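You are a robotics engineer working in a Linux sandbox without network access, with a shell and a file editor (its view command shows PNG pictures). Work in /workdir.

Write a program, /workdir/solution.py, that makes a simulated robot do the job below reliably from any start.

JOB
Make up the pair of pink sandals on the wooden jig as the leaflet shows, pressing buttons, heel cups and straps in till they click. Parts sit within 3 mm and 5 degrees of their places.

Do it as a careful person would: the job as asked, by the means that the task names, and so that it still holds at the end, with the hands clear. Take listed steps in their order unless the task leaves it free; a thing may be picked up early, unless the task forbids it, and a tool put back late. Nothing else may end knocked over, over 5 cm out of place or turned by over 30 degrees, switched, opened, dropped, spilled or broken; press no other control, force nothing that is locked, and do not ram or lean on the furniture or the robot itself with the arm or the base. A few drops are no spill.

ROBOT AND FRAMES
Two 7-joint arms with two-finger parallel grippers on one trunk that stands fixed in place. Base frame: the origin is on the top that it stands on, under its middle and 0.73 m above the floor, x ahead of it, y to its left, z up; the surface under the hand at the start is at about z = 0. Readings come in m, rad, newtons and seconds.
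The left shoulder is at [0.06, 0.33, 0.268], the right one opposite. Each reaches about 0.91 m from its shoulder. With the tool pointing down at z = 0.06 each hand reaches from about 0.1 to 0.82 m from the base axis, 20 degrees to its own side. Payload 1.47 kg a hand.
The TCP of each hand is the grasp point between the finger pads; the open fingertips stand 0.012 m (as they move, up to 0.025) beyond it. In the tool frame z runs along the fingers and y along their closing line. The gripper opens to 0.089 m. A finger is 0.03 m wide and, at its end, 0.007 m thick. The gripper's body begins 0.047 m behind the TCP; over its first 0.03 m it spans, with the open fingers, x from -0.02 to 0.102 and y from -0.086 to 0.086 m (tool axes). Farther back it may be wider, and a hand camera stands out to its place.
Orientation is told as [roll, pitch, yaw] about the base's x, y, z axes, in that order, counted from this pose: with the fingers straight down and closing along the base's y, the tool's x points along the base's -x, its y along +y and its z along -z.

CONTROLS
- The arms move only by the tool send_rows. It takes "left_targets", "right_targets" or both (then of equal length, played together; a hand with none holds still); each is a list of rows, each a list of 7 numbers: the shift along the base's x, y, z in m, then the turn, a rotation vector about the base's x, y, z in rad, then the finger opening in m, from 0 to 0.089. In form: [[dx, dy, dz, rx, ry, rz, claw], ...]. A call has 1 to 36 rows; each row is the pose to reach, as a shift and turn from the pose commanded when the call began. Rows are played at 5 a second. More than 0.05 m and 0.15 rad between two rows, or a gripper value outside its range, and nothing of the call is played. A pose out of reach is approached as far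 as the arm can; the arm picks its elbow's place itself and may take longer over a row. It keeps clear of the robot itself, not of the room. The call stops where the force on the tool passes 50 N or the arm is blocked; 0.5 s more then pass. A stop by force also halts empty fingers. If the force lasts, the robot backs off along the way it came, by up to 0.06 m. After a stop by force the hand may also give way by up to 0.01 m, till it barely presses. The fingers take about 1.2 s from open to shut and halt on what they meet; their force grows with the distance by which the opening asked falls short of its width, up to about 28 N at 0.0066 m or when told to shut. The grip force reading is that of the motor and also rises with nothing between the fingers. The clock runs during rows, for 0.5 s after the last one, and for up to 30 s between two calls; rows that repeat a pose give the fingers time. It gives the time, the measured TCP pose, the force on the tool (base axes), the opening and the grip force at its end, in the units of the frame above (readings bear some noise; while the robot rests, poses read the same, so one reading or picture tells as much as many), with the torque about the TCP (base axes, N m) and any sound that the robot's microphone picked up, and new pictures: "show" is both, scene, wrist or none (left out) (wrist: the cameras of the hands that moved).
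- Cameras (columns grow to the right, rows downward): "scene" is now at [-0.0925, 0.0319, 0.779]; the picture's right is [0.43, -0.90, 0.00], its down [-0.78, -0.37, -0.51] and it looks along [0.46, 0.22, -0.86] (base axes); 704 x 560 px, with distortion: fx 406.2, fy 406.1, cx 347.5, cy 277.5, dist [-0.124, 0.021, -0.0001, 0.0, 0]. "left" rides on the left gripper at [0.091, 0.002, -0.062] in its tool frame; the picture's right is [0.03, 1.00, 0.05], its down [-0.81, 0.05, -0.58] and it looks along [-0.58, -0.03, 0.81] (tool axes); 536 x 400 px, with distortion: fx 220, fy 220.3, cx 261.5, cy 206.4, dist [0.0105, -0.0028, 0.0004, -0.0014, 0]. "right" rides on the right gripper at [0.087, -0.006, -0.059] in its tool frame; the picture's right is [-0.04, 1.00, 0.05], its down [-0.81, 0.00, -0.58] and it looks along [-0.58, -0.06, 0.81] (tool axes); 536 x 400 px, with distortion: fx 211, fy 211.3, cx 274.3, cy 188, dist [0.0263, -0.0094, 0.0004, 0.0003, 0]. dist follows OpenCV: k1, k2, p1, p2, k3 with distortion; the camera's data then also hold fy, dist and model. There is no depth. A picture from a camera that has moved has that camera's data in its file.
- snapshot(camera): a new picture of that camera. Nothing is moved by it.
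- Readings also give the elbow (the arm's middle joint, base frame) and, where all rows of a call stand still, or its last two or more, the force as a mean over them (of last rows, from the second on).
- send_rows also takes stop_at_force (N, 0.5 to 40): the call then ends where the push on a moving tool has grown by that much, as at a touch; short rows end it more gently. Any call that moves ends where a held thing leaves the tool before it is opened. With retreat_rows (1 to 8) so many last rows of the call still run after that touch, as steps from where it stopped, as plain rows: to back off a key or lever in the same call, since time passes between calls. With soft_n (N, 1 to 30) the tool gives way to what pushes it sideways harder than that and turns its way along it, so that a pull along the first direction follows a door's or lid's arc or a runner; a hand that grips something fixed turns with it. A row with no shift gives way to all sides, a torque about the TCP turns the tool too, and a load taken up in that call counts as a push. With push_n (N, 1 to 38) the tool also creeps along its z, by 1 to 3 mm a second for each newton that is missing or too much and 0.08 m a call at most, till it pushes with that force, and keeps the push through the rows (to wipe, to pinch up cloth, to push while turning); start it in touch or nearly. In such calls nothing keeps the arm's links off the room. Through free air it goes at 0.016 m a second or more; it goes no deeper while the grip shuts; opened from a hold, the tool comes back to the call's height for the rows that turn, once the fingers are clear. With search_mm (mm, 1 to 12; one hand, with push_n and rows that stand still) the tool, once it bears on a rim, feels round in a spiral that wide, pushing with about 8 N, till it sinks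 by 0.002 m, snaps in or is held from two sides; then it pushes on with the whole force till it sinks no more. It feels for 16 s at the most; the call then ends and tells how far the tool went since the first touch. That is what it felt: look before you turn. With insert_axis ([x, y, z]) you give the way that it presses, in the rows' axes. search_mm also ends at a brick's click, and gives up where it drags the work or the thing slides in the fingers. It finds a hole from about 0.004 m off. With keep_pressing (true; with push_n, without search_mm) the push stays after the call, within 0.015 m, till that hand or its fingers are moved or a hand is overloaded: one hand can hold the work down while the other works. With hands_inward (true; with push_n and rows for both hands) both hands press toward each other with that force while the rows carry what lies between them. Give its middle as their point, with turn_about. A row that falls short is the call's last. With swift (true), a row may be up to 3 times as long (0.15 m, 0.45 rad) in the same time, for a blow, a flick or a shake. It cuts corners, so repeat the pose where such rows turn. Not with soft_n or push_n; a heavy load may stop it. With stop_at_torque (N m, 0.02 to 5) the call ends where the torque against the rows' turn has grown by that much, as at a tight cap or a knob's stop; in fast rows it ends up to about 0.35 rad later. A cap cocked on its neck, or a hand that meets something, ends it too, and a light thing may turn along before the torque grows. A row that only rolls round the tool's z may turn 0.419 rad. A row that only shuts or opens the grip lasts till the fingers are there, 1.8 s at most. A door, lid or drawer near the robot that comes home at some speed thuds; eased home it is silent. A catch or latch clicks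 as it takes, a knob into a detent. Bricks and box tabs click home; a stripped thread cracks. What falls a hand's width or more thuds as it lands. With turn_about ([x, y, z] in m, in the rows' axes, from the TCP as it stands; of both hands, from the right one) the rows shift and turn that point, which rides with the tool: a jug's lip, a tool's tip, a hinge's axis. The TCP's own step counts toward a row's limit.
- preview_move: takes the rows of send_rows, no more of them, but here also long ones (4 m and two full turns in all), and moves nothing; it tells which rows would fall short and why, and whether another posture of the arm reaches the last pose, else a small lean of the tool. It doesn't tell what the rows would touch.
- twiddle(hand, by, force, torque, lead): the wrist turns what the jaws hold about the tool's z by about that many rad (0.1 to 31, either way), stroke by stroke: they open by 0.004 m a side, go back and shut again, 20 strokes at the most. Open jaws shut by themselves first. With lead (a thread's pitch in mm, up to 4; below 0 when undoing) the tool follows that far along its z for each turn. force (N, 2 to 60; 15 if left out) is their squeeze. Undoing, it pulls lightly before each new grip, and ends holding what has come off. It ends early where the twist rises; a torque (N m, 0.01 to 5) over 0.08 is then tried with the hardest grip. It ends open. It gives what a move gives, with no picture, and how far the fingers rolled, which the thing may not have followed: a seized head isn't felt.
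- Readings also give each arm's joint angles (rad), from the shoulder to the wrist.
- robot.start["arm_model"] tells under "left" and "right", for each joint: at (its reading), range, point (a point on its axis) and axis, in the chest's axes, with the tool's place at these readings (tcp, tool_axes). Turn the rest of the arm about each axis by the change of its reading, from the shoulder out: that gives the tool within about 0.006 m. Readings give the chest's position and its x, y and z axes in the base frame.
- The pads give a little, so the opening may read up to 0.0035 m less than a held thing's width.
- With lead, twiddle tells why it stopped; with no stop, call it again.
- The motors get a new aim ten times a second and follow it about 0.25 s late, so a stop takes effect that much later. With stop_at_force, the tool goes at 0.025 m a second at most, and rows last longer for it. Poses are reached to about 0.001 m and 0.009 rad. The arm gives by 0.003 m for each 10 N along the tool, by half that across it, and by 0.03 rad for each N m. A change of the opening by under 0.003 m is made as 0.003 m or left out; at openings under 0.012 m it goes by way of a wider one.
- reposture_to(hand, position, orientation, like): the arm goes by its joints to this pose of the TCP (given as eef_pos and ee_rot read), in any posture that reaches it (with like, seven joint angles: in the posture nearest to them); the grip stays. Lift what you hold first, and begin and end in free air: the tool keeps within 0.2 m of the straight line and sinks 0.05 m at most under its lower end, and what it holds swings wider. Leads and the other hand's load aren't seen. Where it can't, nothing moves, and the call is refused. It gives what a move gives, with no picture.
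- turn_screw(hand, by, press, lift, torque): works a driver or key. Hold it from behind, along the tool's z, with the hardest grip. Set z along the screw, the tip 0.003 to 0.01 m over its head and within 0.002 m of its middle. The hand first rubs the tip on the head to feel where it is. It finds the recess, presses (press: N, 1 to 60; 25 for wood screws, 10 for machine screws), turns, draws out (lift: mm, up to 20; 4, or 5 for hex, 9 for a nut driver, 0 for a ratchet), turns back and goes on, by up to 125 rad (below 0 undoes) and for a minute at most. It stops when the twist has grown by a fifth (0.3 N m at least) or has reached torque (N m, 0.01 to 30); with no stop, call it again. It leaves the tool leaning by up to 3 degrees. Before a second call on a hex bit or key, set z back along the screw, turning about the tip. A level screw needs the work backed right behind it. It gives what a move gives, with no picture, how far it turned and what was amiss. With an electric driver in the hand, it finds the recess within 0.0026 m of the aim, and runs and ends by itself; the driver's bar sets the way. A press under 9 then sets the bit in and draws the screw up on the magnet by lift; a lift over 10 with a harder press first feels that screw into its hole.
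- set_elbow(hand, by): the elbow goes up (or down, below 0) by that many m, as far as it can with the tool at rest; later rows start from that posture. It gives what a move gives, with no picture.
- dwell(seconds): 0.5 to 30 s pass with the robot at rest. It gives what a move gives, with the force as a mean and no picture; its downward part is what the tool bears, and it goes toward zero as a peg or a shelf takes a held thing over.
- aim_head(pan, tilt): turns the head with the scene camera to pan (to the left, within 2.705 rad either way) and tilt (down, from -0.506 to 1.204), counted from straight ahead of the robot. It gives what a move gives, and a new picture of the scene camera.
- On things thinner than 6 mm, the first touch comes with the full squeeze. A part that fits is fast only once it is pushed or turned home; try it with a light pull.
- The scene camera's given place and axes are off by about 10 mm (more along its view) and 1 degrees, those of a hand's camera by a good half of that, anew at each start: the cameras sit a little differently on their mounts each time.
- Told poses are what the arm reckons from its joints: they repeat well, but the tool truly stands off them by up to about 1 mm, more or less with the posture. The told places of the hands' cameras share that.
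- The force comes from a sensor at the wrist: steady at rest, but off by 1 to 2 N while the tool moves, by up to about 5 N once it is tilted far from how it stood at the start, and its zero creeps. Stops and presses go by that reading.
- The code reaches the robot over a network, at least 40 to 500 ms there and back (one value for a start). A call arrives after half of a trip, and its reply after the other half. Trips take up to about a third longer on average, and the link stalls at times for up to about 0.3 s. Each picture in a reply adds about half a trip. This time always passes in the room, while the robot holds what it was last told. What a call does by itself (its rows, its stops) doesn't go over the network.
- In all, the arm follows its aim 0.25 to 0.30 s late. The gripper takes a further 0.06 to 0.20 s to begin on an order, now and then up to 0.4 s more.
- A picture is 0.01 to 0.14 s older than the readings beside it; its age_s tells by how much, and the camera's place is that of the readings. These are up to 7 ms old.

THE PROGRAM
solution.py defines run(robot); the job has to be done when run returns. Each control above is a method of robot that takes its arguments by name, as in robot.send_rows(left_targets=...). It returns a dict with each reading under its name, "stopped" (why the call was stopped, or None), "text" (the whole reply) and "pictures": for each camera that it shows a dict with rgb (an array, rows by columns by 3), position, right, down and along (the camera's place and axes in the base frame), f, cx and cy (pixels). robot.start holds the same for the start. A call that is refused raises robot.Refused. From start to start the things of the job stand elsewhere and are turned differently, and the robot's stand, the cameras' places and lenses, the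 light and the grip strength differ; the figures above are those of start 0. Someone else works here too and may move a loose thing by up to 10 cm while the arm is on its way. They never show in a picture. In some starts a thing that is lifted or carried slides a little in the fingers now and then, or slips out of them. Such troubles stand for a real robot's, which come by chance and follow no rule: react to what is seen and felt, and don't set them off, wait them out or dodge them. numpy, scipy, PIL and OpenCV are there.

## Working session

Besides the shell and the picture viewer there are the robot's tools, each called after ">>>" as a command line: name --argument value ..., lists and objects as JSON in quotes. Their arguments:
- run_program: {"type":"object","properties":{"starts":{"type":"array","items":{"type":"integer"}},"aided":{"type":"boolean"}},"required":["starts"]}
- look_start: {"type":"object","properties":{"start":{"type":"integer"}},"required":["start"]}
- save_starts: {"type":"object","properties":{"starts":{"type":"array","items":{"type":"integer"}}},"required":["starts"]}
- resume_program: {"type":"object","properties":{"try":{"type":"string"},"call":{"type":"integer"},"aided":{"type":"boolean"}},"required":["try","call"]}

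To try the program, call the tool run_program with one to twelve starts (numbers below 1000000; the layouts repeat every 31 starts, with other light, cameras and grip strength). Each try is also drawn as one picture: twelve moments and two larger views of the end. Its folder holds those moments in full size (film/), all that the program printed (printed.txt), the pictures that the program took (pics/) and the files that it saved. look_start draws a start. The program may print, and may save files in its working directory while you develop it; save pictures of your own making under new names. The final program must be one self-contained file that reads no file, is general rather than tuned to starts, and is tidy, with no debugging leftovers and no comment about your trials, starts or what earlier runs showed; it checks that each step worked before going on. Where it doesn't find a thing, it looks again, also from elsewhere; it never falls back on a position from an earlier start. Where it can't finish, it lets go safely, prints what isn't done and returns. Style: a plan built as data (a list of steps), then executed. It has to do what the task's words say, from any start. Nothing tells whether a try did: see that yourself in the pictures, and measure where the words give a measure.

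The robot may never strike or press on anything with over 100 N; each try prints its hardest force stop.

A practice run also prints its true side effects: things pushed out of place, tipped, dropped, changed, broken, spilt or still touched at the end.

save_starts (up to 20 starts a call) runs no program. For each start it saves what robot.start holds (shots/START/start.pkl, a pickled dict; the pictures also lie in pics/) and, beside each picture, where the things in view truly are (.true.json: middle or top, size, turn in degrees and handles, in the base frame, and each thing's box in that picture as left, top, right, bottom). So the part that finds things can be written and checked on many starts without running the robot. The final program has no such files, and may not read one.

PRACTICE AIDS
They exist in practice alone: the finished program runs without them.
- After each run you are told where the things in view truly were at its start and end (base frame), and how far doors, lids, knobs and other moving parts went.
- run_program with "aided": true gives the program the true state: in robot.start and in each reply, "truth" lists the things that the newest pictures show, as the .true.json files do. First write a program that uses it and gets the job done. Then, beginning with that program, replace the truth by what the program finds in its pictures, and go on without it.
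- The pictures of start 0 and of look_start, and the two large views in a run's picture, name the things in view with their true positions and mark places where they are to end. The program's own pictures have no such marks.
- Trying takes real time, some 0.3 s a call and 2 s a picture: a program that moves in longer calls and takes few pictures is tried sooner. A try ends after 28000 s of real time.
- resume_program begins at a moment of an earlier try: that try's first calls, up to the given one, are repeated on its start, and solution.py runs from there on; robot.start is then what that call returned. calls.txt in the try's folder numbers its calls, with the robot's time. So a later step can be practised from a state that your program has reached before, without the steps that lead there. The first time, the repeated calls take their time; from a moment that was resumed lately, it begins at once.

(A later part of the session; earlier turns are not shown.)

```bash
cd /workdir && cat src/50_bench.py src/60_plan.py
```

```text
# ---------------------------------------------------------------- the bench

KIT = Counter({("button", 0): 4, **{(kind, 0): 2 for kind in UPPERS},
               **{key: 1 for key in itertools.product(SOLES, SIDES)}})
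WORK_AREA = (-0.1, -0.65), (0.98, 1.078)
WALL_GAP, CLUTTER_HEIGHT = 0.045, 0.06
MARGINS = SNUG, NEAR, WIDE = 0, 0.0075, 0.02


class Bench:
    """The jig, the racks, the parts that have been found, and a chart of everything else.

    For each cell, the chart has the height of what stands there (heights) or may stand there (doubts),
    whether a part can be put down there (usable), and how likely a dropped one would be lost (hazards).
    """

    def __init__(self, jig, parts):
        self.jig, self.parts, self.racks = jig, parts, []
        self.scale, self.table = jig.scale, jig.pose[2, 3]
        self.grid = Grid((-0.7, -1.1), (0.5, 1.1), 0.0025, self.jig.pose)
        self.places = self.grid.places(np.stack(np.indices(self.grid.size), -1))
        self.heights = np.zeros(self.grid.size, np.float32)
        self.doubts = self.usable = self.hazards = self.heights

    @property
    def missing(self):
        return KIT - Counter((part.kind, part.side) for part in self.parts)

    def lacks(self, kinds):
        return any(kind in kinds for kind, _ in self.missing)

    def admit(self, found, least):
        """Adds those of the found parts that are missing, the surest first."""
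        for part in sorted(found, key=lambda part: -part.score):
            twice = any(other.kind == part.kind and norm(other.middle - part.middle) < 0.012 for other in self.parts)
            if part.score > least and (part.kind, part.side) in self.missing and not twice:
                self.parts.append(part)

    def take_stock(self, views, low, high):
        """Adds those missing parts that the views show between two corners."""
        found = []
        for level in LEVELS:
            if self.lacks(SOLES):
                found += find_soles(views, low, high, self.jig, self.parts, *level)
                self.admit(found, SURE)
        for material, kinds in COLOURED.items():
            search = find_small_parts(views, material, low, high, self.jig, self.parts)
            while self.lacks(kinds) and (part := next(search, None)):
                found.append(part)
                if part.skin[:, 2].min() < self.table + 0.016:  # one that seems to float may be a trick of the views
                    self.admit([part], SURE)
        self.admit(found, LIKELY)

    def clutter(self, views, known):
        """The cells that don't look like the bare top, although none of the known things is in the way."""
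        votes, weights = 0, 1e-6
        for view in views:
            colours, weight = view.flatten(np.dstack([view.rgb, cover(view, known)]), self.grid, 0.006)
            red, green, blue = np.log(colours[..., :3] + 10).transpose(2, 0, 1)
            weight = cv2.erode(weight ** 3 * (colours[..., 3] == 0), None)
            smooth = cv2.morphologyEx(green, cv2.MORPH_GRADIENT, np.ones((3, 3))) < 0.15
            votes, weights = votes + weight * smooth * (np.hypot(red - green, blue - green) < 0.22), weights + weight
        strange = ndimage.binary_closing((votes / weights < 0.3) & (weights > 0.01), iterations=2)
        return ndimage.binary_opening(strange, iterations=4)

    def chart(self, views, arms):
        """Charts the racks, other loose things, and the leaflets that lean in a row against the wall."""
        self.racks, leaflet = find_racks(views, self.jig), find_leaflet(views, self.jig)
        clutter = self.clutter(views, self.parts + self.racks + [self.jig, leaflet])
        for part in self.parts + self.racks:
            clutter &= ~self.grid.hull(part.skin)
        depth, width, top = np.multiply(LEAFLET_SIZE, MM * leaflet.scale)
        x, y, _ = apply(inv(leaflet.pose), self.places).transpose(2, 0, 1)
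        own = (x / depth).clip(0, 1) * top * (abs(y) < width / 2 + self.grid.step)
        x, y, _ = apply(inv(self.jig.pose), self.places).transpose(2, 0, 1)
        x -= (inv(self.jig.pose) @ leaflet.pose)[0, 3]
        middles = np.array([part.middle for part in self.parts + [self.jig]])
        spread = abs(apply(inv(self.jig.pose), middles)[:, 1]).max() + 0.1
        others = (x / depth).clip(0, 1) * top * (abs(y) > spread)
        self.heights = np.maximum.reduce([own, others, (x > depth + WALL_GAP) | (abs(y) > abs(y).max() - 0.01)])
        self.doubts = CLUTTER_HEIGHT * clutter * (own == 0)
        self.hazards = ndimage.gaussian_filter(1.0 * ((x > 0) | clutter | (abs(y) > spread)), 0.075 / self.grid.step)
        self.usable = self.grid.hull(np.vstack([middles] + [arm.shoulder for arm in arms])) & (abs(y) < spread - 0.1)

    def on(self, seat):
        return next((part for part in self.parts if part.seat == seat), None)

    def on_jig(self, part):
        return (abs(apply(inv(self.jig.pose), part.middle)[:2]) < np.multiply(JIG_SIZE, MM * self.scale / 2)).all()

    def confirm(self, views, part, least, slack=1):
        """Whether the views show the part about where it is thought to be; if so, its pose is put right."""
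        screens = [other.triangles for other in self.parts if other is not part
                   and norm(other.middle - part.middle) < other.shape.radius + part.shape.radius + 0.05]
        lean = 0.001 if part.kind in (*SOLES, "jig") else 0.01
        slack = (.003, .003, .0004 * slack, lean * slack, lean * slack, .04 * (part.kind != "button"), 0)
        fits = [Fit(views, part.shape, part.pose, part.scale, slack, spans, screens) for spans in (SPANS, SPANS[2:])]
        fit = max(fits, key=lambda fit: fit.score)
        note("confirm", part.kind, fit.score, fit.count, gap(fit.pose, part.pose) * 1000, part=part, pose=fit.pose)
        if fit.score < least or fit.count < 12:
            return False
        if part.kind == "button":
            seen = Part(part.kind, 0, fit)
            if button_by_hole(views, seen, screens) is not seen:
                return False
        part.pose = fit.pose
        return True


class Relief:
    """How high the bench is everywhere, with all parts on it but one, and that grown by some margins."""

    def __init__(self, bench, without=None):
        self.bench, heights = bench, np.zeros(bench.grid.size, np.float32)
        triangles = np.vstack([part.triangles for part in [bench.jig, *bench.racks, *bench.parts]
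                               if part is not without])
        triangles = triangles[np.argsort(triangles[..., 2].max(1))]
        for corners, top in zip(bench.grid.cells(triangles)[..., ::-1].copy(), triangles[..., 2].max(1)):
            cv2.fillConvexPoly(heights, corners, top - bench.table)
        heights = np.maximum(heights, bench.heights).astype(np.float32)
        self.levels = {}
        for margin, doubt in zip(MARGINS, (0, 0.4, 1)):
            disc = cv2.getStructuringElement(cv2.MORPH_ELLIPSE, (2 * round(margin / bench.grid.step) + 1,) * 2)
            self.levels[margin] = cv2.dilate(np.maximum(heights, doubt * bench.doubts, dtype=np.float32), disc)

    def sunk(self, points, margin):
        """For each set of points, how deep the deepest lies in the relief."""
        cells = self.bench.grid.cells(points)
        return (self.levels[margin][cells[..., 0], cells[..., 1]] - points[..., 2]).max(-1) + self.bench.table

    def free_spots(self, radius, arms, count):
        """Places spread over the bare top, each with at least this much room around it."""
        taken = (self.levels[NEAR] > MM) | (arms[0].intrusion(self.bench.places[:, :, None]) > -0.04)
        room = ndimage.distance_transform_edt(~taken) * self.bench.grid.step * self.bench.usable
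        merit = np.where(room > radius, room.clip(0, radius + 0.04), -np.inf)
        merit -= 0.1 * norm(self.bench.places - self.bench.jig.middle, axis=2)
        spots = []
        while len(spots) < count and np.isfinite(merit.max()):
            spots.append(self.bench.places.reshape(-1, 3)[merit.argmax()])
            merit[norm(self.bench.places - spots[-1], axis=2) < 0.08] = -np.inf
        return spots


# ---------------------------------------------------------------- choosing grips

# Where a part can be pinched, in mm: the middle between the fingers, their closing line, the width between
# them, the half length and height of the patch that they bear on, and how far aside of it they may be set.
# Only the first pinch of a kind holds it well enough to fit it; the others serve to move or turn it.
Pinch = namedtuple("Pinch", "middle closing width patch asides", defaults=[(0,)])
PINCHES = {(kind, side): [Pinch((x, y * side, THICKNESS[kind] / 2), rot(Z * side * yaw * DEG) @ Y, width,
                                (14, THICKNESS[kind] / 2))
                          for x, y, yaw, width in ((-23, 2.6, 2.7, 54.8), (36, 0, 0, 70.4), (-45, 1.5, 3, 54.3))]
           for kind in SOLES for side in SIDES}
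PINCHES.update({("outsole", side): PINCHES["outsole", side] + [
    Pinch((DOWELS[1][0], DOWELS[1][1] * side, 23), closing, 6.1, (4, 11)) for closing in (X, Y)] for side in SIDES})
ASIDES = 0, -6, 6, -12, 12
PINCHES["button", 0] = [Pinch((0, 0, 4), Y, 23, (4, 4), ASIDES)]
PINCHES["heel cup", 0] = [
    Pinch((10, 0, 11), Y, 45.2, (12, 10), ASIDES),
    *(Pinch((13, CUP_RADIUS * side, 12), Y, 4, (11, 10)) for side in SIDES),
    *(Pinch((3.7, 3.5 * side, 10), rot(Z * side * 43.6 * DEG) @ X, 56, (5, 9)) for side in SIDES)]
PINCHES["buckle strap", 0] = [
    Pinch((0, 0, 6), Y, 45.5, (9.5, 5.5), ASIDES),
    *(Pinch((0, 17 * side, 20), X, 19, (4, 12)) for side in SIDES),
    *(Pinch((0, 20.7 * side, 3), Y, 4.4, (9.5, 7), (-6, 6)) for side in SIDES),
    *(Pinch((0, -6 * side, 18.5), rot(X * side * -31 * DEG) @ Z, 60.7, (5, 6)) for side in SIDES)]
PINCHES["flower strap", 0] = [
    Pinch((0, 0, 5), Y, 61.2, (9.5, 4.5), ASIDES),
    *(Pinch((0, 26 * side, 12), X, 19, (4, 8)) for side in SIDES),
    *(Pinch((0, 28.5 * side, 1), Y, 4.4, (9.5, 5), (-9, 9)) for side in SIDES),
    Pinch((0, 0, 26.4), Z, 14.3, (15, 9.5))]
CLEARANCE, HOVER = 1.4 * MM, 0.06

Transfer = namedtuple("Transfer", "arm pose grip width target final cost")
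Stroke = namedtuple("Stroke", "arm first last cost")


def twins(part, pose, fineness=1):
    """The poses in which a part looks as it does in this one."""
    count = {"button": 24 * fineness, **dict.fromkeys(STRAPS, 2)}.get(part.kind, 1)
    first = bearing(pose[2]) if part.kind == "button" else 0
    return [pose @ frame(axes=rot(Z * (first + k * 2 * np.pi / count))) for k in range(count)]


@functools.cache
class Grips:
    """Every way to hold a kind of part: the tool's pose in the part's frame, and what speaks against it."""

    def __init__(self, kind, side, scale):
        rows = [(*row, number == 0) for number, pinch in enumerate(PINCHES[kind, side])
                for row in self.variants(SHAPES[kind, side], scale, pinch, 3.5 if number == 0 else 2)]
        self.poses, self.widths, self.costs, self.firm = map(np.array, zip(*rows))
        self.costs += (0.5 + 0.7 * (kind not in SOLES)) * ~self.firm + 0.4 * (self.widths < 0.01) * (kind in SOLES)
        hands = {width: hand_points(width) for width in set(self.widths)}
        self.fingers, self.bodies = (np.array([apply(pose, hands[width][k]) for pose, width, *_ in rows])
                                     for k in (0, 1))

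    @staticmethod
    def variants(shape, scale, pinch, fineness):
        """The pose, width and cost of the pinch at each angle and depth at which the fingers miss the rest."""
        width, middle = pinch.width * scale, np.array(pinch.middle) * scale
        patch = np.array([(x * pinch.patch[0], 0, z * pinch.patch[1])
                          for x in np.linspace(-1, 1, 9) for z in np.linspace(-1, 1, 9)]) * scale
        coming = X if pinch.closing[2] > 0.5 else Z
        for angle, flip in itertools.product(np.arange(-180, 180, 15) * DEG, (0, np.pi)):
            turn = rot(Y * angle) @ rot(Z * flip)
            axes = np.c_[np.cross(coming, pinch.closing), pinch.closing, -coming] @ turn
            x, _, z = (patch @ turn).T
            rest = (shape.skin / MM * scale - middle) @ axes
            across, out, along = rest[abs(rest[:, 1]) > width / 2 + 1.2].T
            depths = np.arange(z.max() - 2, z.min() + 2, -max(1.2, z.max() / fineness))
            for depth, aside in itertools.product(depths, pinch.asides):
                share = np.mean(((15.5 - abs(x - aside)).clip(0, 1)) * (depth + 0.5 - z).clip(0, 1))
                sweep = width / 2 + PLAY / MM + np.interp(depth - along, (0, 18, 30, 41), (9, 11, 18, 29))
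                if share > 0.2 and not ((abs(across - aside) < 16.5) & (along < depth + 1) & (abs(out) < sweep)).any():
                    pose = frame((middle + axes @ (aside, 0, depth)) * MM, axes) @ frame(-Z * fingertip(width * MM))
                    yield pose, width * MM, 1 + 1.5 * (1 - share) ** 2 + 0.01 * abs(aside)


class Planner:
    """Finds the safest chain of transfers that brings a part from where it lies to its seat."""

    def __init__(self, bench, arms, part, mishaps):
        self.bench, self.arms, self.part, self.mishaps = bench, arms, part, mishaps
        self.relief, self.grips = Relief(bench, part), Grips(part.kind, part.side, part.scale)

    def hardship(self, tools, bodies):
        """For each arm, what speaks against each of these tool poses; bodies are the points of the hand in them."""
        cost = 0.4 * np.arccos(-tools[:, 2, 2].clip(-1, 1)) ** 2
        cost += np.interp(self.relief.sunk(bodies, NEAR), (-0.02, -0.006), (0, 0.3), right=np.inf)
        cost += np.interp(self.relief.sunk(bodies, WIDE), (-0.01, 0.02), (0, 0.5))
        costs = [cost + np.interp(arm.intrusion(bodies + Z * HOVER / 2), (-0.07, -0.011), (0, 0.8), right=np.inf)
                 + arm.strain(tools) for arm in self.arms]
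        for arm, tool in self.mishaps:
            near, alike = norm((tools - tool)[:, :3, 3], axis=1) < 0.04, (tools * tool)[:, :3, :3].sum((1, 2)) > 2.85
            costs[self.arms.index(arm)] += near * (0.25 + 0.6 * alike)
        return np.array(costs)

    def costs(self, pose, bare=False):
        """The cost of each arm and grip with the part at this pose, and how much too low the fingers would be."""
        tools = pose @ self.grips.poses
        costs, low = np.full((len(self.arms), len(tools)), np.inf, np.float32), np.zeros(len(tools), np.float32)
        chosen = np.flatnonzero(tools[:, 2, 2] < -np.cos(68 * DEG))
        if bare:
            deep = self.bench.table - pose[2, 3] - (self.grips.fingers[chosen] @ pose[2, :3]).min(1)
            close = deep
        else:
            fingers = apply(pose, self.grips.fingers[chosen])
            deep, close = self.relief.sunk(fingers, SNUG), self.relief.sunk(fingers, NEAR)
        low[chosen] = (deep + CLEARANCE).clip(0)
        bodies = apply(pose, self.grips.bodies[chosen]) + Z * low[chosen, None, None]
        costs[:, chosen] = self.hardship(tools[chosen], bodies)
        costs[:, chosen] += np.interp(close - low[chosen], (-CLEARANCE, 0.005), (0, 0.4))
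        return costs, low

    def taking(self, pose):
        costs, low = self.costs(pose)
        return costs + np.interp(low, (0, 0.1 * MM, 2 * MM), (0, 0.5, 3), right=np.inf)

    def fitting(self, pose):
        lean = np.arccos(-self.grips.poses[:, 2, 2].clip(-1, 1))
        return self.taking(pose) + np.where(self.grips.firm & (lean < 20 * DEG), 5 * lean, np.inf)

    def stages(self):
        """Poses in which the part could rest on the bare top."""
        poses, shape = [], self.part.shape
        spots = self.relief.free_spots(min(shape.radius + 0.005, 0.05), self.arms, 9)
        for spot, up, yaw in itertools.product(spots, RESTS[self.part.kind], np.arange(0, 360, 30) * DEG):
            turn = rot(Z * yaw) @ levelling(up)
            foot = np.r_[turn[:2] @ shape.middle, (shape.solid @ turn[2]).min()] * self.part.scale
            skin = apply(pose := frame(spot - foot, turn), shape.skin * self.part.scale)
            if self.relief.sunk(skin, NEAR) < MM and self.arms[0].intrusion(skin) < -0.04:
                poses.append(pose)
        return poses

    def awkwardness(self, arm, tool):
        """What the arm's real posture adds to the cost of a tool pose."""
        joints = arm.posture(tool)
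        if joints is None or arm.posture(raised(tool, HOVER)) is None:
            return np.inf
        pivots = arm.chain(joints)[1]
        forearm = np.vstack(np.linspace(pivots[5], pivots[3], 7)[:, None] + 0.05 * np.array([X, Y, Z, -X, -Y, -Z]))
        return (np.interp(self.relief.sunk(forearm, WIDE), (-0.06, -0.015), (0, 0.6), right=np.inf)
                + np.interp(norm(forearm[:, :2], axis=1).min(), (0.04, 0.08), (0.6, 0), np.inf)
                + abs(joints[2]) + 0.1 * abs(joints[4]))

    def cheapest(self, poses, taking, putting, starts, seats):
        """The first transfer of the cheapest chain from one of the first poses to one of the last; or None."""
        weighed = np.zeros(taking.shape, bool)
        for _ in range(150):
            values = np.r_[np.full(len(poses) - seats, np.inf), np.zeros(seats)].astype(np.float32)
            for _ in range(4):
                onward = putting + values[:, None, None]
                totals = taking + (onward.min(0) + self.grips.costs).astype(np.float32)
                values[starts:-seats] = totals[starts:-seats].min((1, 2), initial=np.inf)
            state = totals[:starts].min((1, 2)).argmin()
            cost, ends = totals[state].min(), []
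            if np.isinf(cost):
                break
            while state < len(poses) - seats and len(ends) < 8:
                arm, grip = np.unravel_index(totals[state].argmin(), totals.shape[1:])
                ends += [(state, arm, grip), (onward[:, arm, grip].argmin(), arm, grip)]
                state = ends[-1][0]
            added = 0
            for state, arm, grip in [end for end in ends if not weighed[end]]:
                extra = self.awkwardness(self.arms[arm], poses[state] @ self.grips.poses[grip])
                alike = state, arm, (self.grips.poses * self.grips.poses[grip])[:, :3, :3].sum((1, 2)) > 2.99
                taking[alike], putting[alike], weighed[alike] = taking[alike] + extra, putting[alike] + extra, True
                added += extra
            if added < 0.25:
                (state, arm, grip), (target, *_) = ends[:2]
                return Transfer(self.arms[arm], poses[state], self.grips.poses[grip], self.grips.widths[grip],
                                poses[target], len(ends) == 2, cost + added)
        return None

    def transfer(self, seat):
        """The next transfer on the way to the seat's pose; or None."""
        starts, seats = twins(self.part, self.part.pose), twins(self.part, seat)
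        first, last = [self.taking(pose) for pose in starts], [self.fitting(pose) for pose in seats]
        costs = np.array(first + last, np.float32)
        direct = self.cheapest(starts + seats, costs, costs.copy(), len(starts), len(seats))
        if direct and direct.cost < 2.6:
            return direct
        stages = self.stages()
        staged = [self.costs(pose, bare=self.part.kind not in SOLES) for pose in stages]
        first, last = list(costs[:len(starts)]), list(costs[len(starts):])
        taking = first + [cost + np.where(low > 0, np.inf, 0) for cost, low in staged] + last
        putting = first + [cost + np.interp(low, (0, 0.014), (0, 3), right=np.inf) for cost, low in staged] + last
        return self.cheapest(starts + stages + seats, np.array(taking, np.float32), np.array(putting, np.float32),
                             len(starts), len(seats)) or direct

    def strokes(self, way, length):
        """The strokes of the closed fingers that push the part so far this way, from behind or from its hollow."""
        part, (fingers, body) = self.part, hand_points(0)
        turns = np.array([rot(Z * heading * DEG) @ rot(Y * lean * DEG) @ rot(Z * roll * DEG) @ DOWN for heading, lean, roll
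                          in itertools.product(range(0, 360, 20), (5, 20, 35, 50), range(0, 360, 45))])
        tools = np.array([frame(-turn @ fingers[(fingers @ turn[2]).argmin()], turn) for turn in turns])
        rear = ((part.middle - part.skin) @ way)[abs((part.middle - part.skin) @ np.cross(Z, way)) < 0.025].max()
        for back in (0, rear + 0.01, rear + 0.025):
            start = np.r_[part.middle[:2], part.skin[:, 2].min() + 2 * CLEARANCE] - back * way
            poses = [frame(start + share * (back + length) * way) @ tools for share in (0, 0.5, 1)]
            tips, bodies = ([points @ turns.swapaxes(1, 2) + pose[:, None, :3, 3] for pose in poses]
                            for points in (fingers, body))
            aside = abs((poses[0] @ (0, 0, 0.02, 1))[:, :3] @ np.cross(Z, way) - part.middle @ np.cross(Z, way))
            costs = np.max(list(map(self.hardship, poses, bodies)), 0) + 3 * turns[:, 2, 2] + 40 * aside
            for arm, number in np.argwhere(np.isfinite(costs) & (self.relief.sunk(np.hstack(tips), SNUG) < 0)):
                yield Stroke(self.arms[arm], poses[0][number], poses[-1][number], costs[arm, number])

    def stroke(self):
        """The best stroke that slides the part to where it is easier to take, however it turns; or None."""
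        part, whole, fingers, strokes = self.part, Relief(self.bench), hand_points(0)[0], []
        for heading, length in itertools.product(np.arange(0, 360, 30) * DEG, (0.03, 0.06)):
            way = rot(Z * heading) @ X
            if self.relief.sunk(np.vstack([part.skin + share * length * way for share in (0.5, 1)]), SNUG) < 0.005:
                onward = np.mean([min(self.taking(nudged(part.pose, np.r_[length * way, 0, 0, yaw])).min(), 4)
                                  for yaw in (-0.6, 0, 0.6)])
                strokes += [stroke._replace(cost=stroke.cost + onward) for stroke in self.strokes(way, length)]
        strokes = (stroke for stroke in sorted(strokes, key=lambda stroke: stroke.cost)
                   if whole.sunk(apply(stroke.first, fingers), NEAR) < 0)
        return next((stroke for stroke in itertools.islice(strokes, 200)
                     if max(self.awkwardness(stroke.arm, tool) for tool in (stroke.first, stroke.last)) < 0.8), None)
```

```bash
cd /workdir && cat src/70_work.py
```

```text
# ---------------------------------------------------------------- getting about and looking

# Places of a hand from which the whole bench is seen: bearing from the arm's stand (degrees), distance
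# from it (m), the hand's turn against that bearing and its lean (degrees).
LOOKOUTS = {"right": [(50, .38, 320, 15), (15, .32, 250, 30), (20, .34, 170, 25), (30, .38, 100, 30), (25, .3, 35, 15)],
            "left": [(45, .4, 325, 10), (15, .42, 320, 20), (-20, .42, 290, 5), (20, .42, 220, 30),
                     (45, .36, 160, 25), (35, .4, 100, 20), (30, .36, 40, 15)]}
CRUISING_HEIGHT = 0.32
SQUEEZES = {"outsole": 11 * MM, "footbed": 6 * MM}  # these soles are soft: a harder grip would narrow their holes
# First guesses of how far a part has slid between the fingers, in mm along the tool's x and z.
SLIDES = (0, 0), (6, 0), (-6, 0), (12, 0), (-12, 0), (0, 5), (0, -5), (0, -10)


def cheapest_path(costs, first, last):
    """The cheapest chain of neighbouring cells from one cell of an array to another."""
    cells = np.argwhere(np.ones_like(costs))
    a, b = KDTree(cells).query_pairs(1.8, output_type="ndarray").T
    steps = norm(cells[a] - cells[b], axis=1) * (costs.flat[a] + costs.flat[b])
    first, *path = (np.ravel_multi_index(cell, costs.shape) for cell in (first, last))
    before = sparse.csgraph.dijkstra(sparse.csr_matrix((steps, (a, b)), (costs.size,) * 2), False, first, True)[1]
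    while path[-1] != first:
        path.append(before[path[-1]])
    return tuple(cells[path[::-1]].T)


class Hold:
    """A part in the fingers; grip is the tool's pose in the part's frame."""

    def __init__(self, arm, part, width):
        self.arm, self.part, self.width = arm, part, width
        self.origin, self.losses, self.soft = part.pose, arm.losses, part.kind in SQUEEZES and width > 0.01
        self.grip = self.anchor = inv(part.pose) @ arm.pose

    @property
    def kept(self):
        """Whether the fingers, as far as they can feel, still hold the part."""
        filled = self.soft or max(self.width - 5 * MM, 1.2 * MM) < self.arm.opening < self.width + 3 * MM
        return filled and self.arm.squeeze > 0.6 and self.arm.losses == self.losses

    def measure(self, view):
        """Finds in the hand's picture how the part sits in the fingers, where it may have slid."""
        def fit(grip, x, z, slack):
            guess = view.tool @ frame((x * MM, 0, z * MM)) @ inv(grip)
            return Fit([view], part.shape, guess, scale, (*slack, 0.02 * (part.kind != "button"), 0),
                       screens=[apply(view.tool, view.hand.points)[view.hand.faces]], axes=view.tool[:3, :3])

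        part = self.part
        if not self.kept:
            raise Setback(f"the {part.kind} has left the fingers")
        free, view.free = view.free, view.filled  # the part shows in front of the fingers, too
        scale = part.scale * (1 - self.soft * (1 - self.arm.opening / self.width) * self.anchor[:3, 1] ** 2)
        steady = fit(self.anchor, 0, 0, (.0007, .001, .0004, .01, .015))
        slid = max((fit(self.grip, *slide, (.003, .001, .002, .02, .08)) for slide in SLIDES), key=lambda f: f.score)
        skins = np.array([apply(pose, part.shape.skin * scale) for pose in (steady.pose, slid.pose)])
        pixels, way = (np.median(norm(after - before, axis=1)) for before, after in (view.project(skins), skins / MM))
        note("held", part.kind, steady.score, slid.score, gap(inv(view.tool) @ steady.pose, inv(self.anchor)) * 1000)
        if slid.score > max(steady.score + 0.12, FAINT) and pixels > 1.5 + 0.4 * way:  # not just along the line of sight
            note("! slid", part.kind, steady.score, slid.score, gap(inv(view.tool) @ slid.pose, inv(self.anchor)) * 1000)
            self.anchor, steady = inv(slid.pose) @ view.tool, slid
        self.grip, part.pose = inv(steady.pose) @ view.tool, steady.pose
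        view.free = free * ~cover(view, [part])

    def overhang(self, relief, pose):
        """How far over this pose the part has to stay for the hand to keep off what lies under it."""
        fingers, body = (apply(pose @ self.grip, points) for points in hand_points(self.width))
        return max(relief.sunk(fingers, SNUG), relief.sunk(body, SNUG) + 4 * MM)


class Scout:
    """Takes the hands safely about the bench, and finds things on it."""

    def __init__(self, robot):
        self.robot, self.arms = robot, [Arm(robot, name) for name in ("left", "right")]
        self.bench = self.hold = self.busy = None
        self.surveys = 0

    def route(self, arm, curve):
        """Legs along a curve of poses, drawn in and lifted as the things on the bench demand."""
        if self.bench is None:
            curve[:, 2, 3] = curve[:, 2, 3].clip(CRUISING_HEIGHT - 0.01)
            return [curve]
        part, points = None, np.vstack(hand_points(arm.opening) + hand_points(arm.claw))
        if self.hold:
            part = self.hold.part
            points = np.vstack([points, apply(inv(self.hold.grip), part.shape.skin[::5] * part.scale)])
        pulls, lifts = np.arange(-6, 16) * 0.016, np.arange(20) * 0.016
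        poses = np.tile(curve[:, None, None], (1, len(pulls), len(lifts), 1, 1))
        inward = unit((arm.shoulder - poses[..., :3, 3] + 0.1 * poses[..., :3, 2]) * (1, 1, 0))
        poses[..., :3, 3] += inward * pulls[:, None, None] + Z * lifts[:, None]
        swept = points @ poses[:, :, 0, :3, :3].swapaxes(2, 3) + poses[:, :, :1, :3, 3]
        relief = Relief(self.bench, part)
        wide, near = (relief.sunk(swept, margin)[..., None] - lifts for margin in (WIDE, NEAR))
        costs = np.interp(wide, (-0.035, -0.012, 0.02), (1, 4, 12)) + np.interp(near, (-0.008, 0, 0.1), (0, 100, 900))
        costs += np.interp(arm.intrusion(swept), (-0.05, -0.008, 0.01), (0, 3, 200))[..., None]
        costs += (4 * arm.strain(poses)).clip(0, 300)
        if self.hold:
            costs += 15 * self.bench.hazards[*np.moveaxis(self.bench.grid.cells(poses[..., :3, 3]), -1, 0)]
        path = cheapest_path(costs, (0, 6, 0), (len(curve) - 1, 6, 0))
        return np.split(poses[path], np.flatnonzero(wide[path][:-1] > -0.015) + 1)

    def follow(self, arm, goal, joints):
        """Takes a route to the goal that the arm can follow; tells whether there was one."""
        for _ in range(8 * (joints is not None)):
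            arm.raise_elbow()
            routes = (self.route(arm, curve) for curve in arm.curves(goal, joints))
            routes = (legs for legs in routes if flipped(joints) or not arm.would_flip(legs))
            if not (legs := next((legs for legs in routes if arm.can_follow(*legs)), None)):
                break
            note("route", np.vstack(legs)[:, 2, 3].max(), self.hold and self.hold.part.kind, arm.sag(arm.joints))
            if arm.cruise(legs, 0.03 if self.hold else 0.045):
                return flipped(joints) or not flipped(arm.joints)
        return False

    def travel(self, arm, goal):
        """Brings a hand to the goal; where that takes another posture, the arm changes it high over the bench."""
        joints = arm.posture(goal)
        if joints is None:
            raise Setback(f"a pose is beyond the {arm.name} arm's reach")
        if not self.follow(arm, goal, joints):
            here, there = (arm.aloft(pose, CRUISING_HEIGHT + 0.02) for pose in (arm.pose, goal))
            posture = arm.solve(there, joints)
            if posture is None or not self.follow(arm, here, arm.solve(here, arm.joints)):
                raise Setback(f"the {arm.name} arm finds no way up")
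            arm.swing(there, posture)
            if not self.follow(arm, goal, joints):
                raise Setback(f"the {arm.name} arm finds no way down")

    def park(self, arm):
        """Takes a hand up and aside, but no farther from the jig than the other hand needs."""
        side = np.sign(arm.shoulder[1])
        aside = 0.75 - side * (arm.shoulder - self.bench.jig.middle)[1] if self.bench else 0
        roll = (bearing(-arm.pose[:3, 0]) - bearing(arm.pose[:3, 3] - arm.shoulder)) / DEG % 360
        heading = side * np.interp(aside, (0, 0.26), (0, 45))
        self.travel(arm, arm.lookout(heading, 0.36, np.clip(roll, 50, 310), 0, CRUISING_HEIGHT))

    def go(self, arm, goal):
        """Brings a hand to the goal, with the other one out of the way."""
        if self.busy is not arm:
            self.park(self.arms[arm is self.arms[0]])
            self.busy = arm
        self.travel(arm, goal)

    def look_at(self, place, distance, count):
        """Pictures of a place from different sides."""
        relief, hand, options, views = Relief(self.bench), np.vstack(hand_points(WIDE_OPEN)), [], []
        for arm, yaw, lean in itertools.product(self.arms, np.arange(0, 360, 30) * DEG, np.array([35, 15, -10]) * DEG):
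            tool = arm.facing(place, distance, yaw, lean)
            eye = apply(tool, arm.mount[:3, 3])
            clear = relief.sunk(apply(tool, hand), WIDE) < -0.02 and arm.intrusion(apply(tool, hand)) < -0.04
            if clear and arm.strain(tool) < 0.55 and relief.sunk(np.linspace(eye, place, 30)[:20], NEAR) < 0:
                options.append((arm, tool, unit(eye - place)))
        while options and len(views) < count:
            efforts = [arm.strain(tool) + 0.3 * norm(gap(tool, arm.pose)) + 0.7 * (arm is not self.busy) + tool[2, 2]
                       for arm, tool, _ in options]
            arm, tool, side = options.pop(np.argmin(efforts))
            try:
                self.go(arm, tool)
            except Setback:
                continue
            arm.move(claw=WIDE_OPEN)
            views.append(arm.look())
            options = [option for option in options if option[2] @ side < np.cos(30 * DEG)]
        return views

    def survey(self):
        """Looks over the whole bench, calibrates the cameras and takes stock."""
        views, aside = [], (0, 12, -12)[self.surveys % 3]
        self.surveys += 1
        for arm in self.arms[::-1]:
            for heading, *rest in LOOKOUTS[arm.name]:
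                self.go(arm, arm.lookout(heading + aside, *rest, CRUISING_HEIGHT))
                arm.move(claw=WIDE_OPEN)
                views.append(arm.look())
        self.take_in(views)
        places = [part.middle for part in self.bench.parts if part.kind in UPPERS or part.score < 0.65]
        places = np.array(places + [self.bench.jig.middle])
        while len(places):
            near = norm(places - places[places[:, 1].argmax()], axis=1) < 0.16
            views += self.look_at(places[near].mean(0), 0.23, 2)
            places = places[~near]
        self.take_in(views)

    def take_in(self, views):
        spots = calibrate(self.arms, views)
        fitted = [part for part in self.bench.parts if part.seat] if self.bench else []
        bench = Bench(self.bench.jig if fitted else find_jig(views, *WORK_AREA, spots), fitted)
        bench.take_stock(views, *(np.clip(bench.jig.middle[:2] + reach, *WORK_AREA) for reach in (-0.7, 0.7)))
        bench.chart(views, self.arms)
        self.bench = bench
        note("stock", bench.table, bench.scale * 175, bench.missing, [(p.kind, round(p.score, 2)) for p in bench.parts if p.score < .6])

    def seek(self, part):
        """Looks for a part that isn't where it was thought to be, first around that place."""
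        if part in self.bench.parts:
            self.bench.parts.remove(part)
        place, views = np.r_[part.middle[:2], self.bench.table + 0.015], []
        for distance, reach in ((0.22, 0.2), (0.34, 0.4)):
            views += self.look_at(place, distance, 3)
            if len(views) > 1:
                self.bench.take_stock(views, place[:2] - reach, place[:2] + reach)
            if (part.kind, part.side) not in self.bench.missing:
                return


# ---------------------------------------------------------------- the work

Seat = namedtuple("Seat", "kind sandal base place")  # the place is in mm, in the frame of the base

# How high over its seat, in mm, each kind of part first meets it.
LEADS = {"outsole": PIN_HEIGHT, "midsole": 28, "footbed": 15.3, "button": 6.5, **dict.fromkeys(UPPERS, TAB_DEPTH)}
# The offsets, in mm, at which a part is offered to its seat till it goes in.
FEELERS = (0, 0), (-1, 0), (1, 0), (0, -1), (0, 1), (-2.2, 0), (2.2, 0)
# How each snapping part is pressed: the fingers' opening and the spot between their tips, in mm.
PRESSES = {"button": (0, (0, 0, 9.7)), "heel cup": (34, (13, 0, 31.8)),
           **{kind: (0, (0, 0, strap["top"])) for kind, strap in STRAPS.items()}}


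class Maker(Scout):
    """Fits the parts."""

    def __init__(self, robot):
        super().__init__(robot)
        self.mishaps, self.strays, self.offers, self.silences = [], [], Counter(), Counter()

    def astray(self, part, news):
        """A setback after which the part has to be looked for."""
        self.strays.append(part)
        return Setback(f"the {part.kind} {news}")

    def base(self, seat):
        return next(part for part in self.bench.parts + [self.bench.jig]
                    if part.kind == seat.base and part.side in (0, seat.sandal))

    def pose_of(self, seat):
        return self.base(seat).pose @ frame(np.multiply(seat.place, (1, seat.sandal, 1)) * MM * self.bench.scale)

    def misfit(self, part, seat):
        """How far a part's farthest point is off the seat; sideways, where the jig leaves play, it counts half."""
        points = part.shape.solid * part.scale
        return min(norm((apply(pose, points) - apply(self.pose_of(seat), points)) * (.5, .5, 1), axis=1).max()
                   for pose in twins(part, part.pose, 15))

    def choose(self, seat):
        """A loose part for the seat: one that lies on the jig, or else the one farthest toward its side."""
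        for last in (False, True):
            loose = [part for part in self.bench.parts
                     if part.kind == seat.kind and part.side in (0, seat.sandal) and not part.seat]
            if loose:
                return max(loose, key=lambda part: (self.bench.on_jig(part), part.middle[1] * seat.sandal))
            if not last:
                self.survey()
        raise Setback(f"no loose {seat.kind} is to be seen")

    def place(self, seat):
        """Brings a part onto its seat."""
        part = self.choose(seat)
        for _ in range(5):
            if self.misfit(part, seat) < 3 * MM:
                part.seat = seat
                return
            planner = Planner(self.bench, self.arms, part, self.mishaps)
            transfer = planner.transfer(self.pose_of(seat))
            failures = sum(norm(tool[:3, 3] - part.middle) < 0.08 for _, tool in self.mishaps)
            if (not transfer or failures % 4 == 3) and (stroke := planner.stroke()):
                self.slide(part, stroke)
                raise self.astray(part, "had to be pushed into the open")
            if not transfer:
                raise self.astray(part, "leaves no room for a grip")
            note("transfer", part.kind, transfer.arm.name, transfer.final, transfer.cost, part.middle, transfer.target[:3, 3], transfer.width,
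                 np.arccos(-(transfer.pose @ transfer.grip)[2, 2]) / DEG, np.arccos(-(transfer.target @ transfer.grip)[2, 2] * .9999999) / DEG)
            self.mishaps.append((transfer.arm, transfer.pose @ transfer.grip))
            self.pick(part, transfer)
            self.mishaps.pop()
            if transfer.final:
                self.insert(seat, inv(self.pose_of(seat)) @ transfer.target)
                return
            self.set_down(transfer.target)
        raise Setback(f"the {part.kind} didn't come to lie as needed")

    def verify(self, arm, part, least, slack=1):
        """Checks in a new picture that the part is about where it is thought to be, and measures it."""
        if not self.bench.confirm([arm.look()], part, least, slack):
            raise self.astray(part, "wasn't where it was expected")

    def slide(self, part, stroke):
        """Pushes the part gently over the bench with the closed fingers."""
        arm, first, last, _ = stroke
        self.mishaps.append((arm, first))
        arm.claw = WIDE_OPEN / 2
        self.go(arm, raised(first, HOVER))
        self.verify(arm, part, LIKELY)
        arm.move(claw=0)
        arm.move(first, last, pace=0.005, stop_at_force=5)
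        note("! stroke", first[:3, 3], last[:3, 3], arm.pose[:3, 3], first[2, 2], arm.force)
        part.pose = nudged(part.pose, gap(arm.pose, first) * (.5, .5, 0, 0, 0, 0))
        arm.move(nudged(arm.pose, 0.1 * gap(first, arm.pose)), raised(arm.pose, HOVER), pace=0.01)

    def pick(self, part, transfer):
        arm, part.pose = transfer.arm, transfer.pose
        arm.claw = min(transfer.width + 0.03, WIDE_OPEN) if transfer.width > 0.021 else WIDE_OPEN
        self.go(arm, raised(part.pose @ transfer.grip, HOVER))
        self.verify(arm, part, LIKELY)
        tool = part.pose @ transfer.grip
        if not arm.can_follow(tool):
            raise Setback(f"the {arm.name} arm can't get down to the {part.kind}")
        arm.move(claw=transfer.width + 2 * PLAY)
        arm.move(raised(tool, HOVER), raised(tool, 0.02), pace=0.02)
        arm.move(tool, pace=0.005, stop_at_force=6)
        note("down", gap(arm.pose, tool) * 1000, arm.force)
        if norm(gap(arm.pose, tool)[:3]) > 3 * MM:
            raise self.astray(part, "or something beside it stopped the fingers")
        arm.move(claw=transfer.width - SQUEEZES.get(part.kind, 8 * MM))
        arm.move()
        note("grip", transfer.width * 1000, arm.opening * 1000, arm.force)
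        self.hold = Hold(arm, part, transfer.width)
        if not self.hold.kept:
            raise Setback(f"the fingers didn't close on the {part.kind}")
        self.carry(raised(arm.pose, 0.012), pace=0.006)
        self.carry(raised(tool, 0.035))
        self.hold.measure(arm.look())

    def carry(self, *legs, pace=0.015):
        if not self.hold.arm.move(*legs, pace=pace):
            raise Setback(self.hold.arm.stopped)

    def release(self):
        """Opens the fingers, lifts them off and notes where the part was left."""
        hold, arm, self.hold = self.hold, self.hold.arm, None
        hold.part.pose = arm.pose @ inv(hold.grip)
        arm.move(arm.pose)
        arm.move(claw=hold.width + 2 * PLAY)
        arm.move(raised(arm.pose, 0.012), raised(arm.pose, 0.05), pace=0.012, rest=1)

    def set_down(self, pose):
        """Puts the held part down on the bare top in this pose."""
        hold, arm = self.hold, self.hold.arm
        self.go(arm, raised(pose @ hold.grip, 0.035))
        hold.measure(arm.look())
        tool, lowest = pose @ hold.grip, max(hold.overhang(Relief(self.bench, hold.part), pose), -2 * MM)
        self.carry(raised(tool, lowest + 0.009))
        arm.move(raised(tool, lowest), pace=0.0015, stop_at_force=3)
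        note("set", lowest * 1000, gap(arm.pose, tool) * 1000, arm.force)
        self.release()
        hold.part.pose = pose
        self.verify(arm, hold.part, LIKELY)

    def over(self, seat, twist, height, aside=(0, 0)):
        """The tool's pose that holds the part over the seat; twist is the part's pose against the seat's own."""
        return raised(self.pose_of(seat) @ frame(np.r_[aside, 0] * MM) @ twist @ self.hold.grip, height)

    def sight(self, seat, twist):
        """Measures the seat past the held part; a sole hides it, so it is looked at from both sides."""
        hold, arm, base, views = self.hold, self.hold.arm, self.base(seat), []
        asides = [self.over(seat, twist, 0.06, (0, 80 * side * seat.sandal)) for side in SIDES]
        for tool in asides if seat.kind in SOLES else [self.over(seat, twist, 0.033)]:
            if arm.posture(tool) is not None:
                self.go(arm, tool)
                views.append(arm.look())
                hold.measure(views[-1])
        bare = base.seat and not any(part.seat and self.base(part.seat) is base for part in self.bench.parts)
        if not self.bench.confirm(views, base, FAINT, 0.4) and bare:
            raise self.astray(base, "isn't to be seen on its seat")

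    def offer(self, seat, twist, aside):
        """Lowers the held part toward the seat, a little aside of it; tells whether it went in."""
        hold, arm, part = self.hold, self.hold.arm, self.hold.part
        lead, sole = LEADS[part.kind] * MM * part.scale, part.kind in SOLES
        start = self.over(seat, twist, lead + 0.004)
        self.carry(at_height(start, max(arm.pose[2, 3], start[2, 3])), start)
        hold.measure(view := arm.look())
        if not sole:
            self.bench.confirm([view], self.base(seat), LIKELY, 0.2)
        lowest = max(-MM if sole else 1.5 * MM, hold.overhang(Relief(self.bench, part), self.pose_of(seat) @ twist))
        if lowest > lead - 3.5 * MM:
            raise Setback(f"the {part.kind} has slid too deep between the fingers")
        arm.settle(nudged(self.over(seat, twist, lead + 0.0025, aside), arm.yielding(-Z)))
        feet, height = np.array([(x * MM * sole, 0, 0) for x, _ in DOWELS]), lead
        for _ in range(3):
            way = self.over(seat, twist, lowest)[2, 3] - arm.pose[2, 3]
            through = arm.move(arm.shifted(Z * way), pace=0.002, stop_at_force=4 if hold.soft else 7)
            if sole:
                hold.measure(arm.look())
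            before, height = height, apply(inv(self.pose_of(seat)) @ arm.pose @ inv(hold.grip), feet)[:, 2].max()
            note("push", part.kind, lowest * 1000, height * 1000, gap(arm.pose, self.over(seat, twist, 0))[:3] * 1000, arm.force)
            if through or not lowest + 2.2 * MM < height < before - MM:
                break
        return height < max(lowest + 2.2 * MM, lead - 6 * MM) or not hold.kept

    def insert(self, seat, twist):
        """Sets the held part on the seat, and checks it there."""
        arm, part, clicks = self.hold.arm, self.hold.part, self.hold.arm.clicks
        self.sight(seat, twist)
        for number in range(len(FEELERS)):
            self.offers[seat] += number > 0
            aside = FEELERS[self.offers[seat] % len(FEELERS) if number else 0]
            if self.offer(seat, twist, aside) or arm.clicks > clicks:
                break
            note("! miss", part.kind, aside)
        else:
            raise Setback(f"the {part.kind} didn't go onto its seat")
        self.release()
        part.clicked = arm.clicks > clicks
        if part.kind in SOLES:
            part.pose = nudged(part.pose, gap(self.pose_of(seat), part.pose) * (0, 0, 0, 1, 1, 0))
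        self.verify(arm, part, FAINT, 3)
        note("seated", self.misfit(part, seat) * 1000, gap(part.pose, self.pose_of(seat) @ twist) * 1000)
        if self.misfit(part, seat) > (3 if part.kind in SOLES else 4.5) * MM:
            raise self.astray(part, "doesn't sit on its seat")
        part.seat = seat

    def touching(self, part, spot, opening):
        """An arm and a pose of its tool, as upright as it can reach, with the fingertips on a spot of the part."""
        tools = [pose @ frame(spot, rot(Z * yaw) @ rot(Y * lean * DEG) @ DOWN) @ frame(-Z * fingertip(opening))
                 for pose in twins(part, self.pose_of(part.seat)) for yaw in (0, np.pi) for lean in range(-12, 13, 4)]
        options = list(itertools.product(self.arms, tools))
        efforts = [norm(gap(tool, arm.pose)) + arm.strain(tool) + 2000 * tool[2, 2] for arm, tool in options]
        for arm, tool in (options[number] for number in np.argsort(efforts)):
            if all(arm.posture(raised(tool, height)) is not None for height in (0.015, -0.005)):
                return arm, tool
        raise Setback(f"no hand gets onto the {part.kind}")

    def press(self, seat):
        """Presses the part on the seat with the fingertips, harder and harder, till it clicks."""
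        part = self.bench.on(seat)
        opening, spot = (np.multiply(size, MM * part.scale) for size in PRESSES[seat.kind])
        arm, touch = self.touching(part, spot, opening)
        arm.claw = float(opening)
        self.go(arm, raised(touch, 0.015))
        arm.move(claw=opening, rest=2)
        arm.settle(raised(touch, 0.005))
        zero, clicks = arm.force[2], arm.clicks
        arm.dab(arm.shifted(Z * (touch[2, 3] + MM - arm.pose[2, 3]), 34))
        note("dab", arm.clicks - clicks)
        for force in (32, 38, 43):
            if arm.clicks == clicks:
                way = min(touch[2, 3] + MM - arm.pose[2, 3], 0) * (arm.force[2] - zero < 5)
                arm.move(arm.shifted(Z * way, max(force + zero - arm.force[2], 0)), pace=0.007)
                note("press", gap(arm.pose, touch)[:3] * 1000, arm.force - Z * zero)
        self.silences[seat] += arm.clicks == clicks and arm.pose[2, 3] < touch[2, 3] + MM
        part.clicked = arm.clicks > clicks or self.silences[seat] > 2
        if not arm.move(raised(touch, 0.002), raised(touch, 0.02)):
            arm.move(raised(touch, 0.02))
        if not part.clicked:
            raise self.astray(part, "didn't click")
        part.pose = min(twins(part, self.pose_of(seat)), key=lambda pose: norm(pose - part.pose))

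    def put_back(self):
        if self.hold and self.hold.kept:
            self.set_down(self.hold.origin)

    def let_go(self):
        """Frees the working hand, with anything that it still holds lowered till it touches."""
        arm = self.busy
        if self.hold:
            if self.hold.kept:
                arm.move(at_height(arm.pose, self.bench.table + 0.03), pace=0.004, stop_at_force=3)
            self.strays.append(self.hold.part)
            self.release()
        elif arm and arm.pose[2, 3] < 0.07:
            arm.move(raised(arm.pose, 0.05), pace=0.015)

    def seek_strays(self):
        while self.strays:
            self.seek(self.strays.pop())
```

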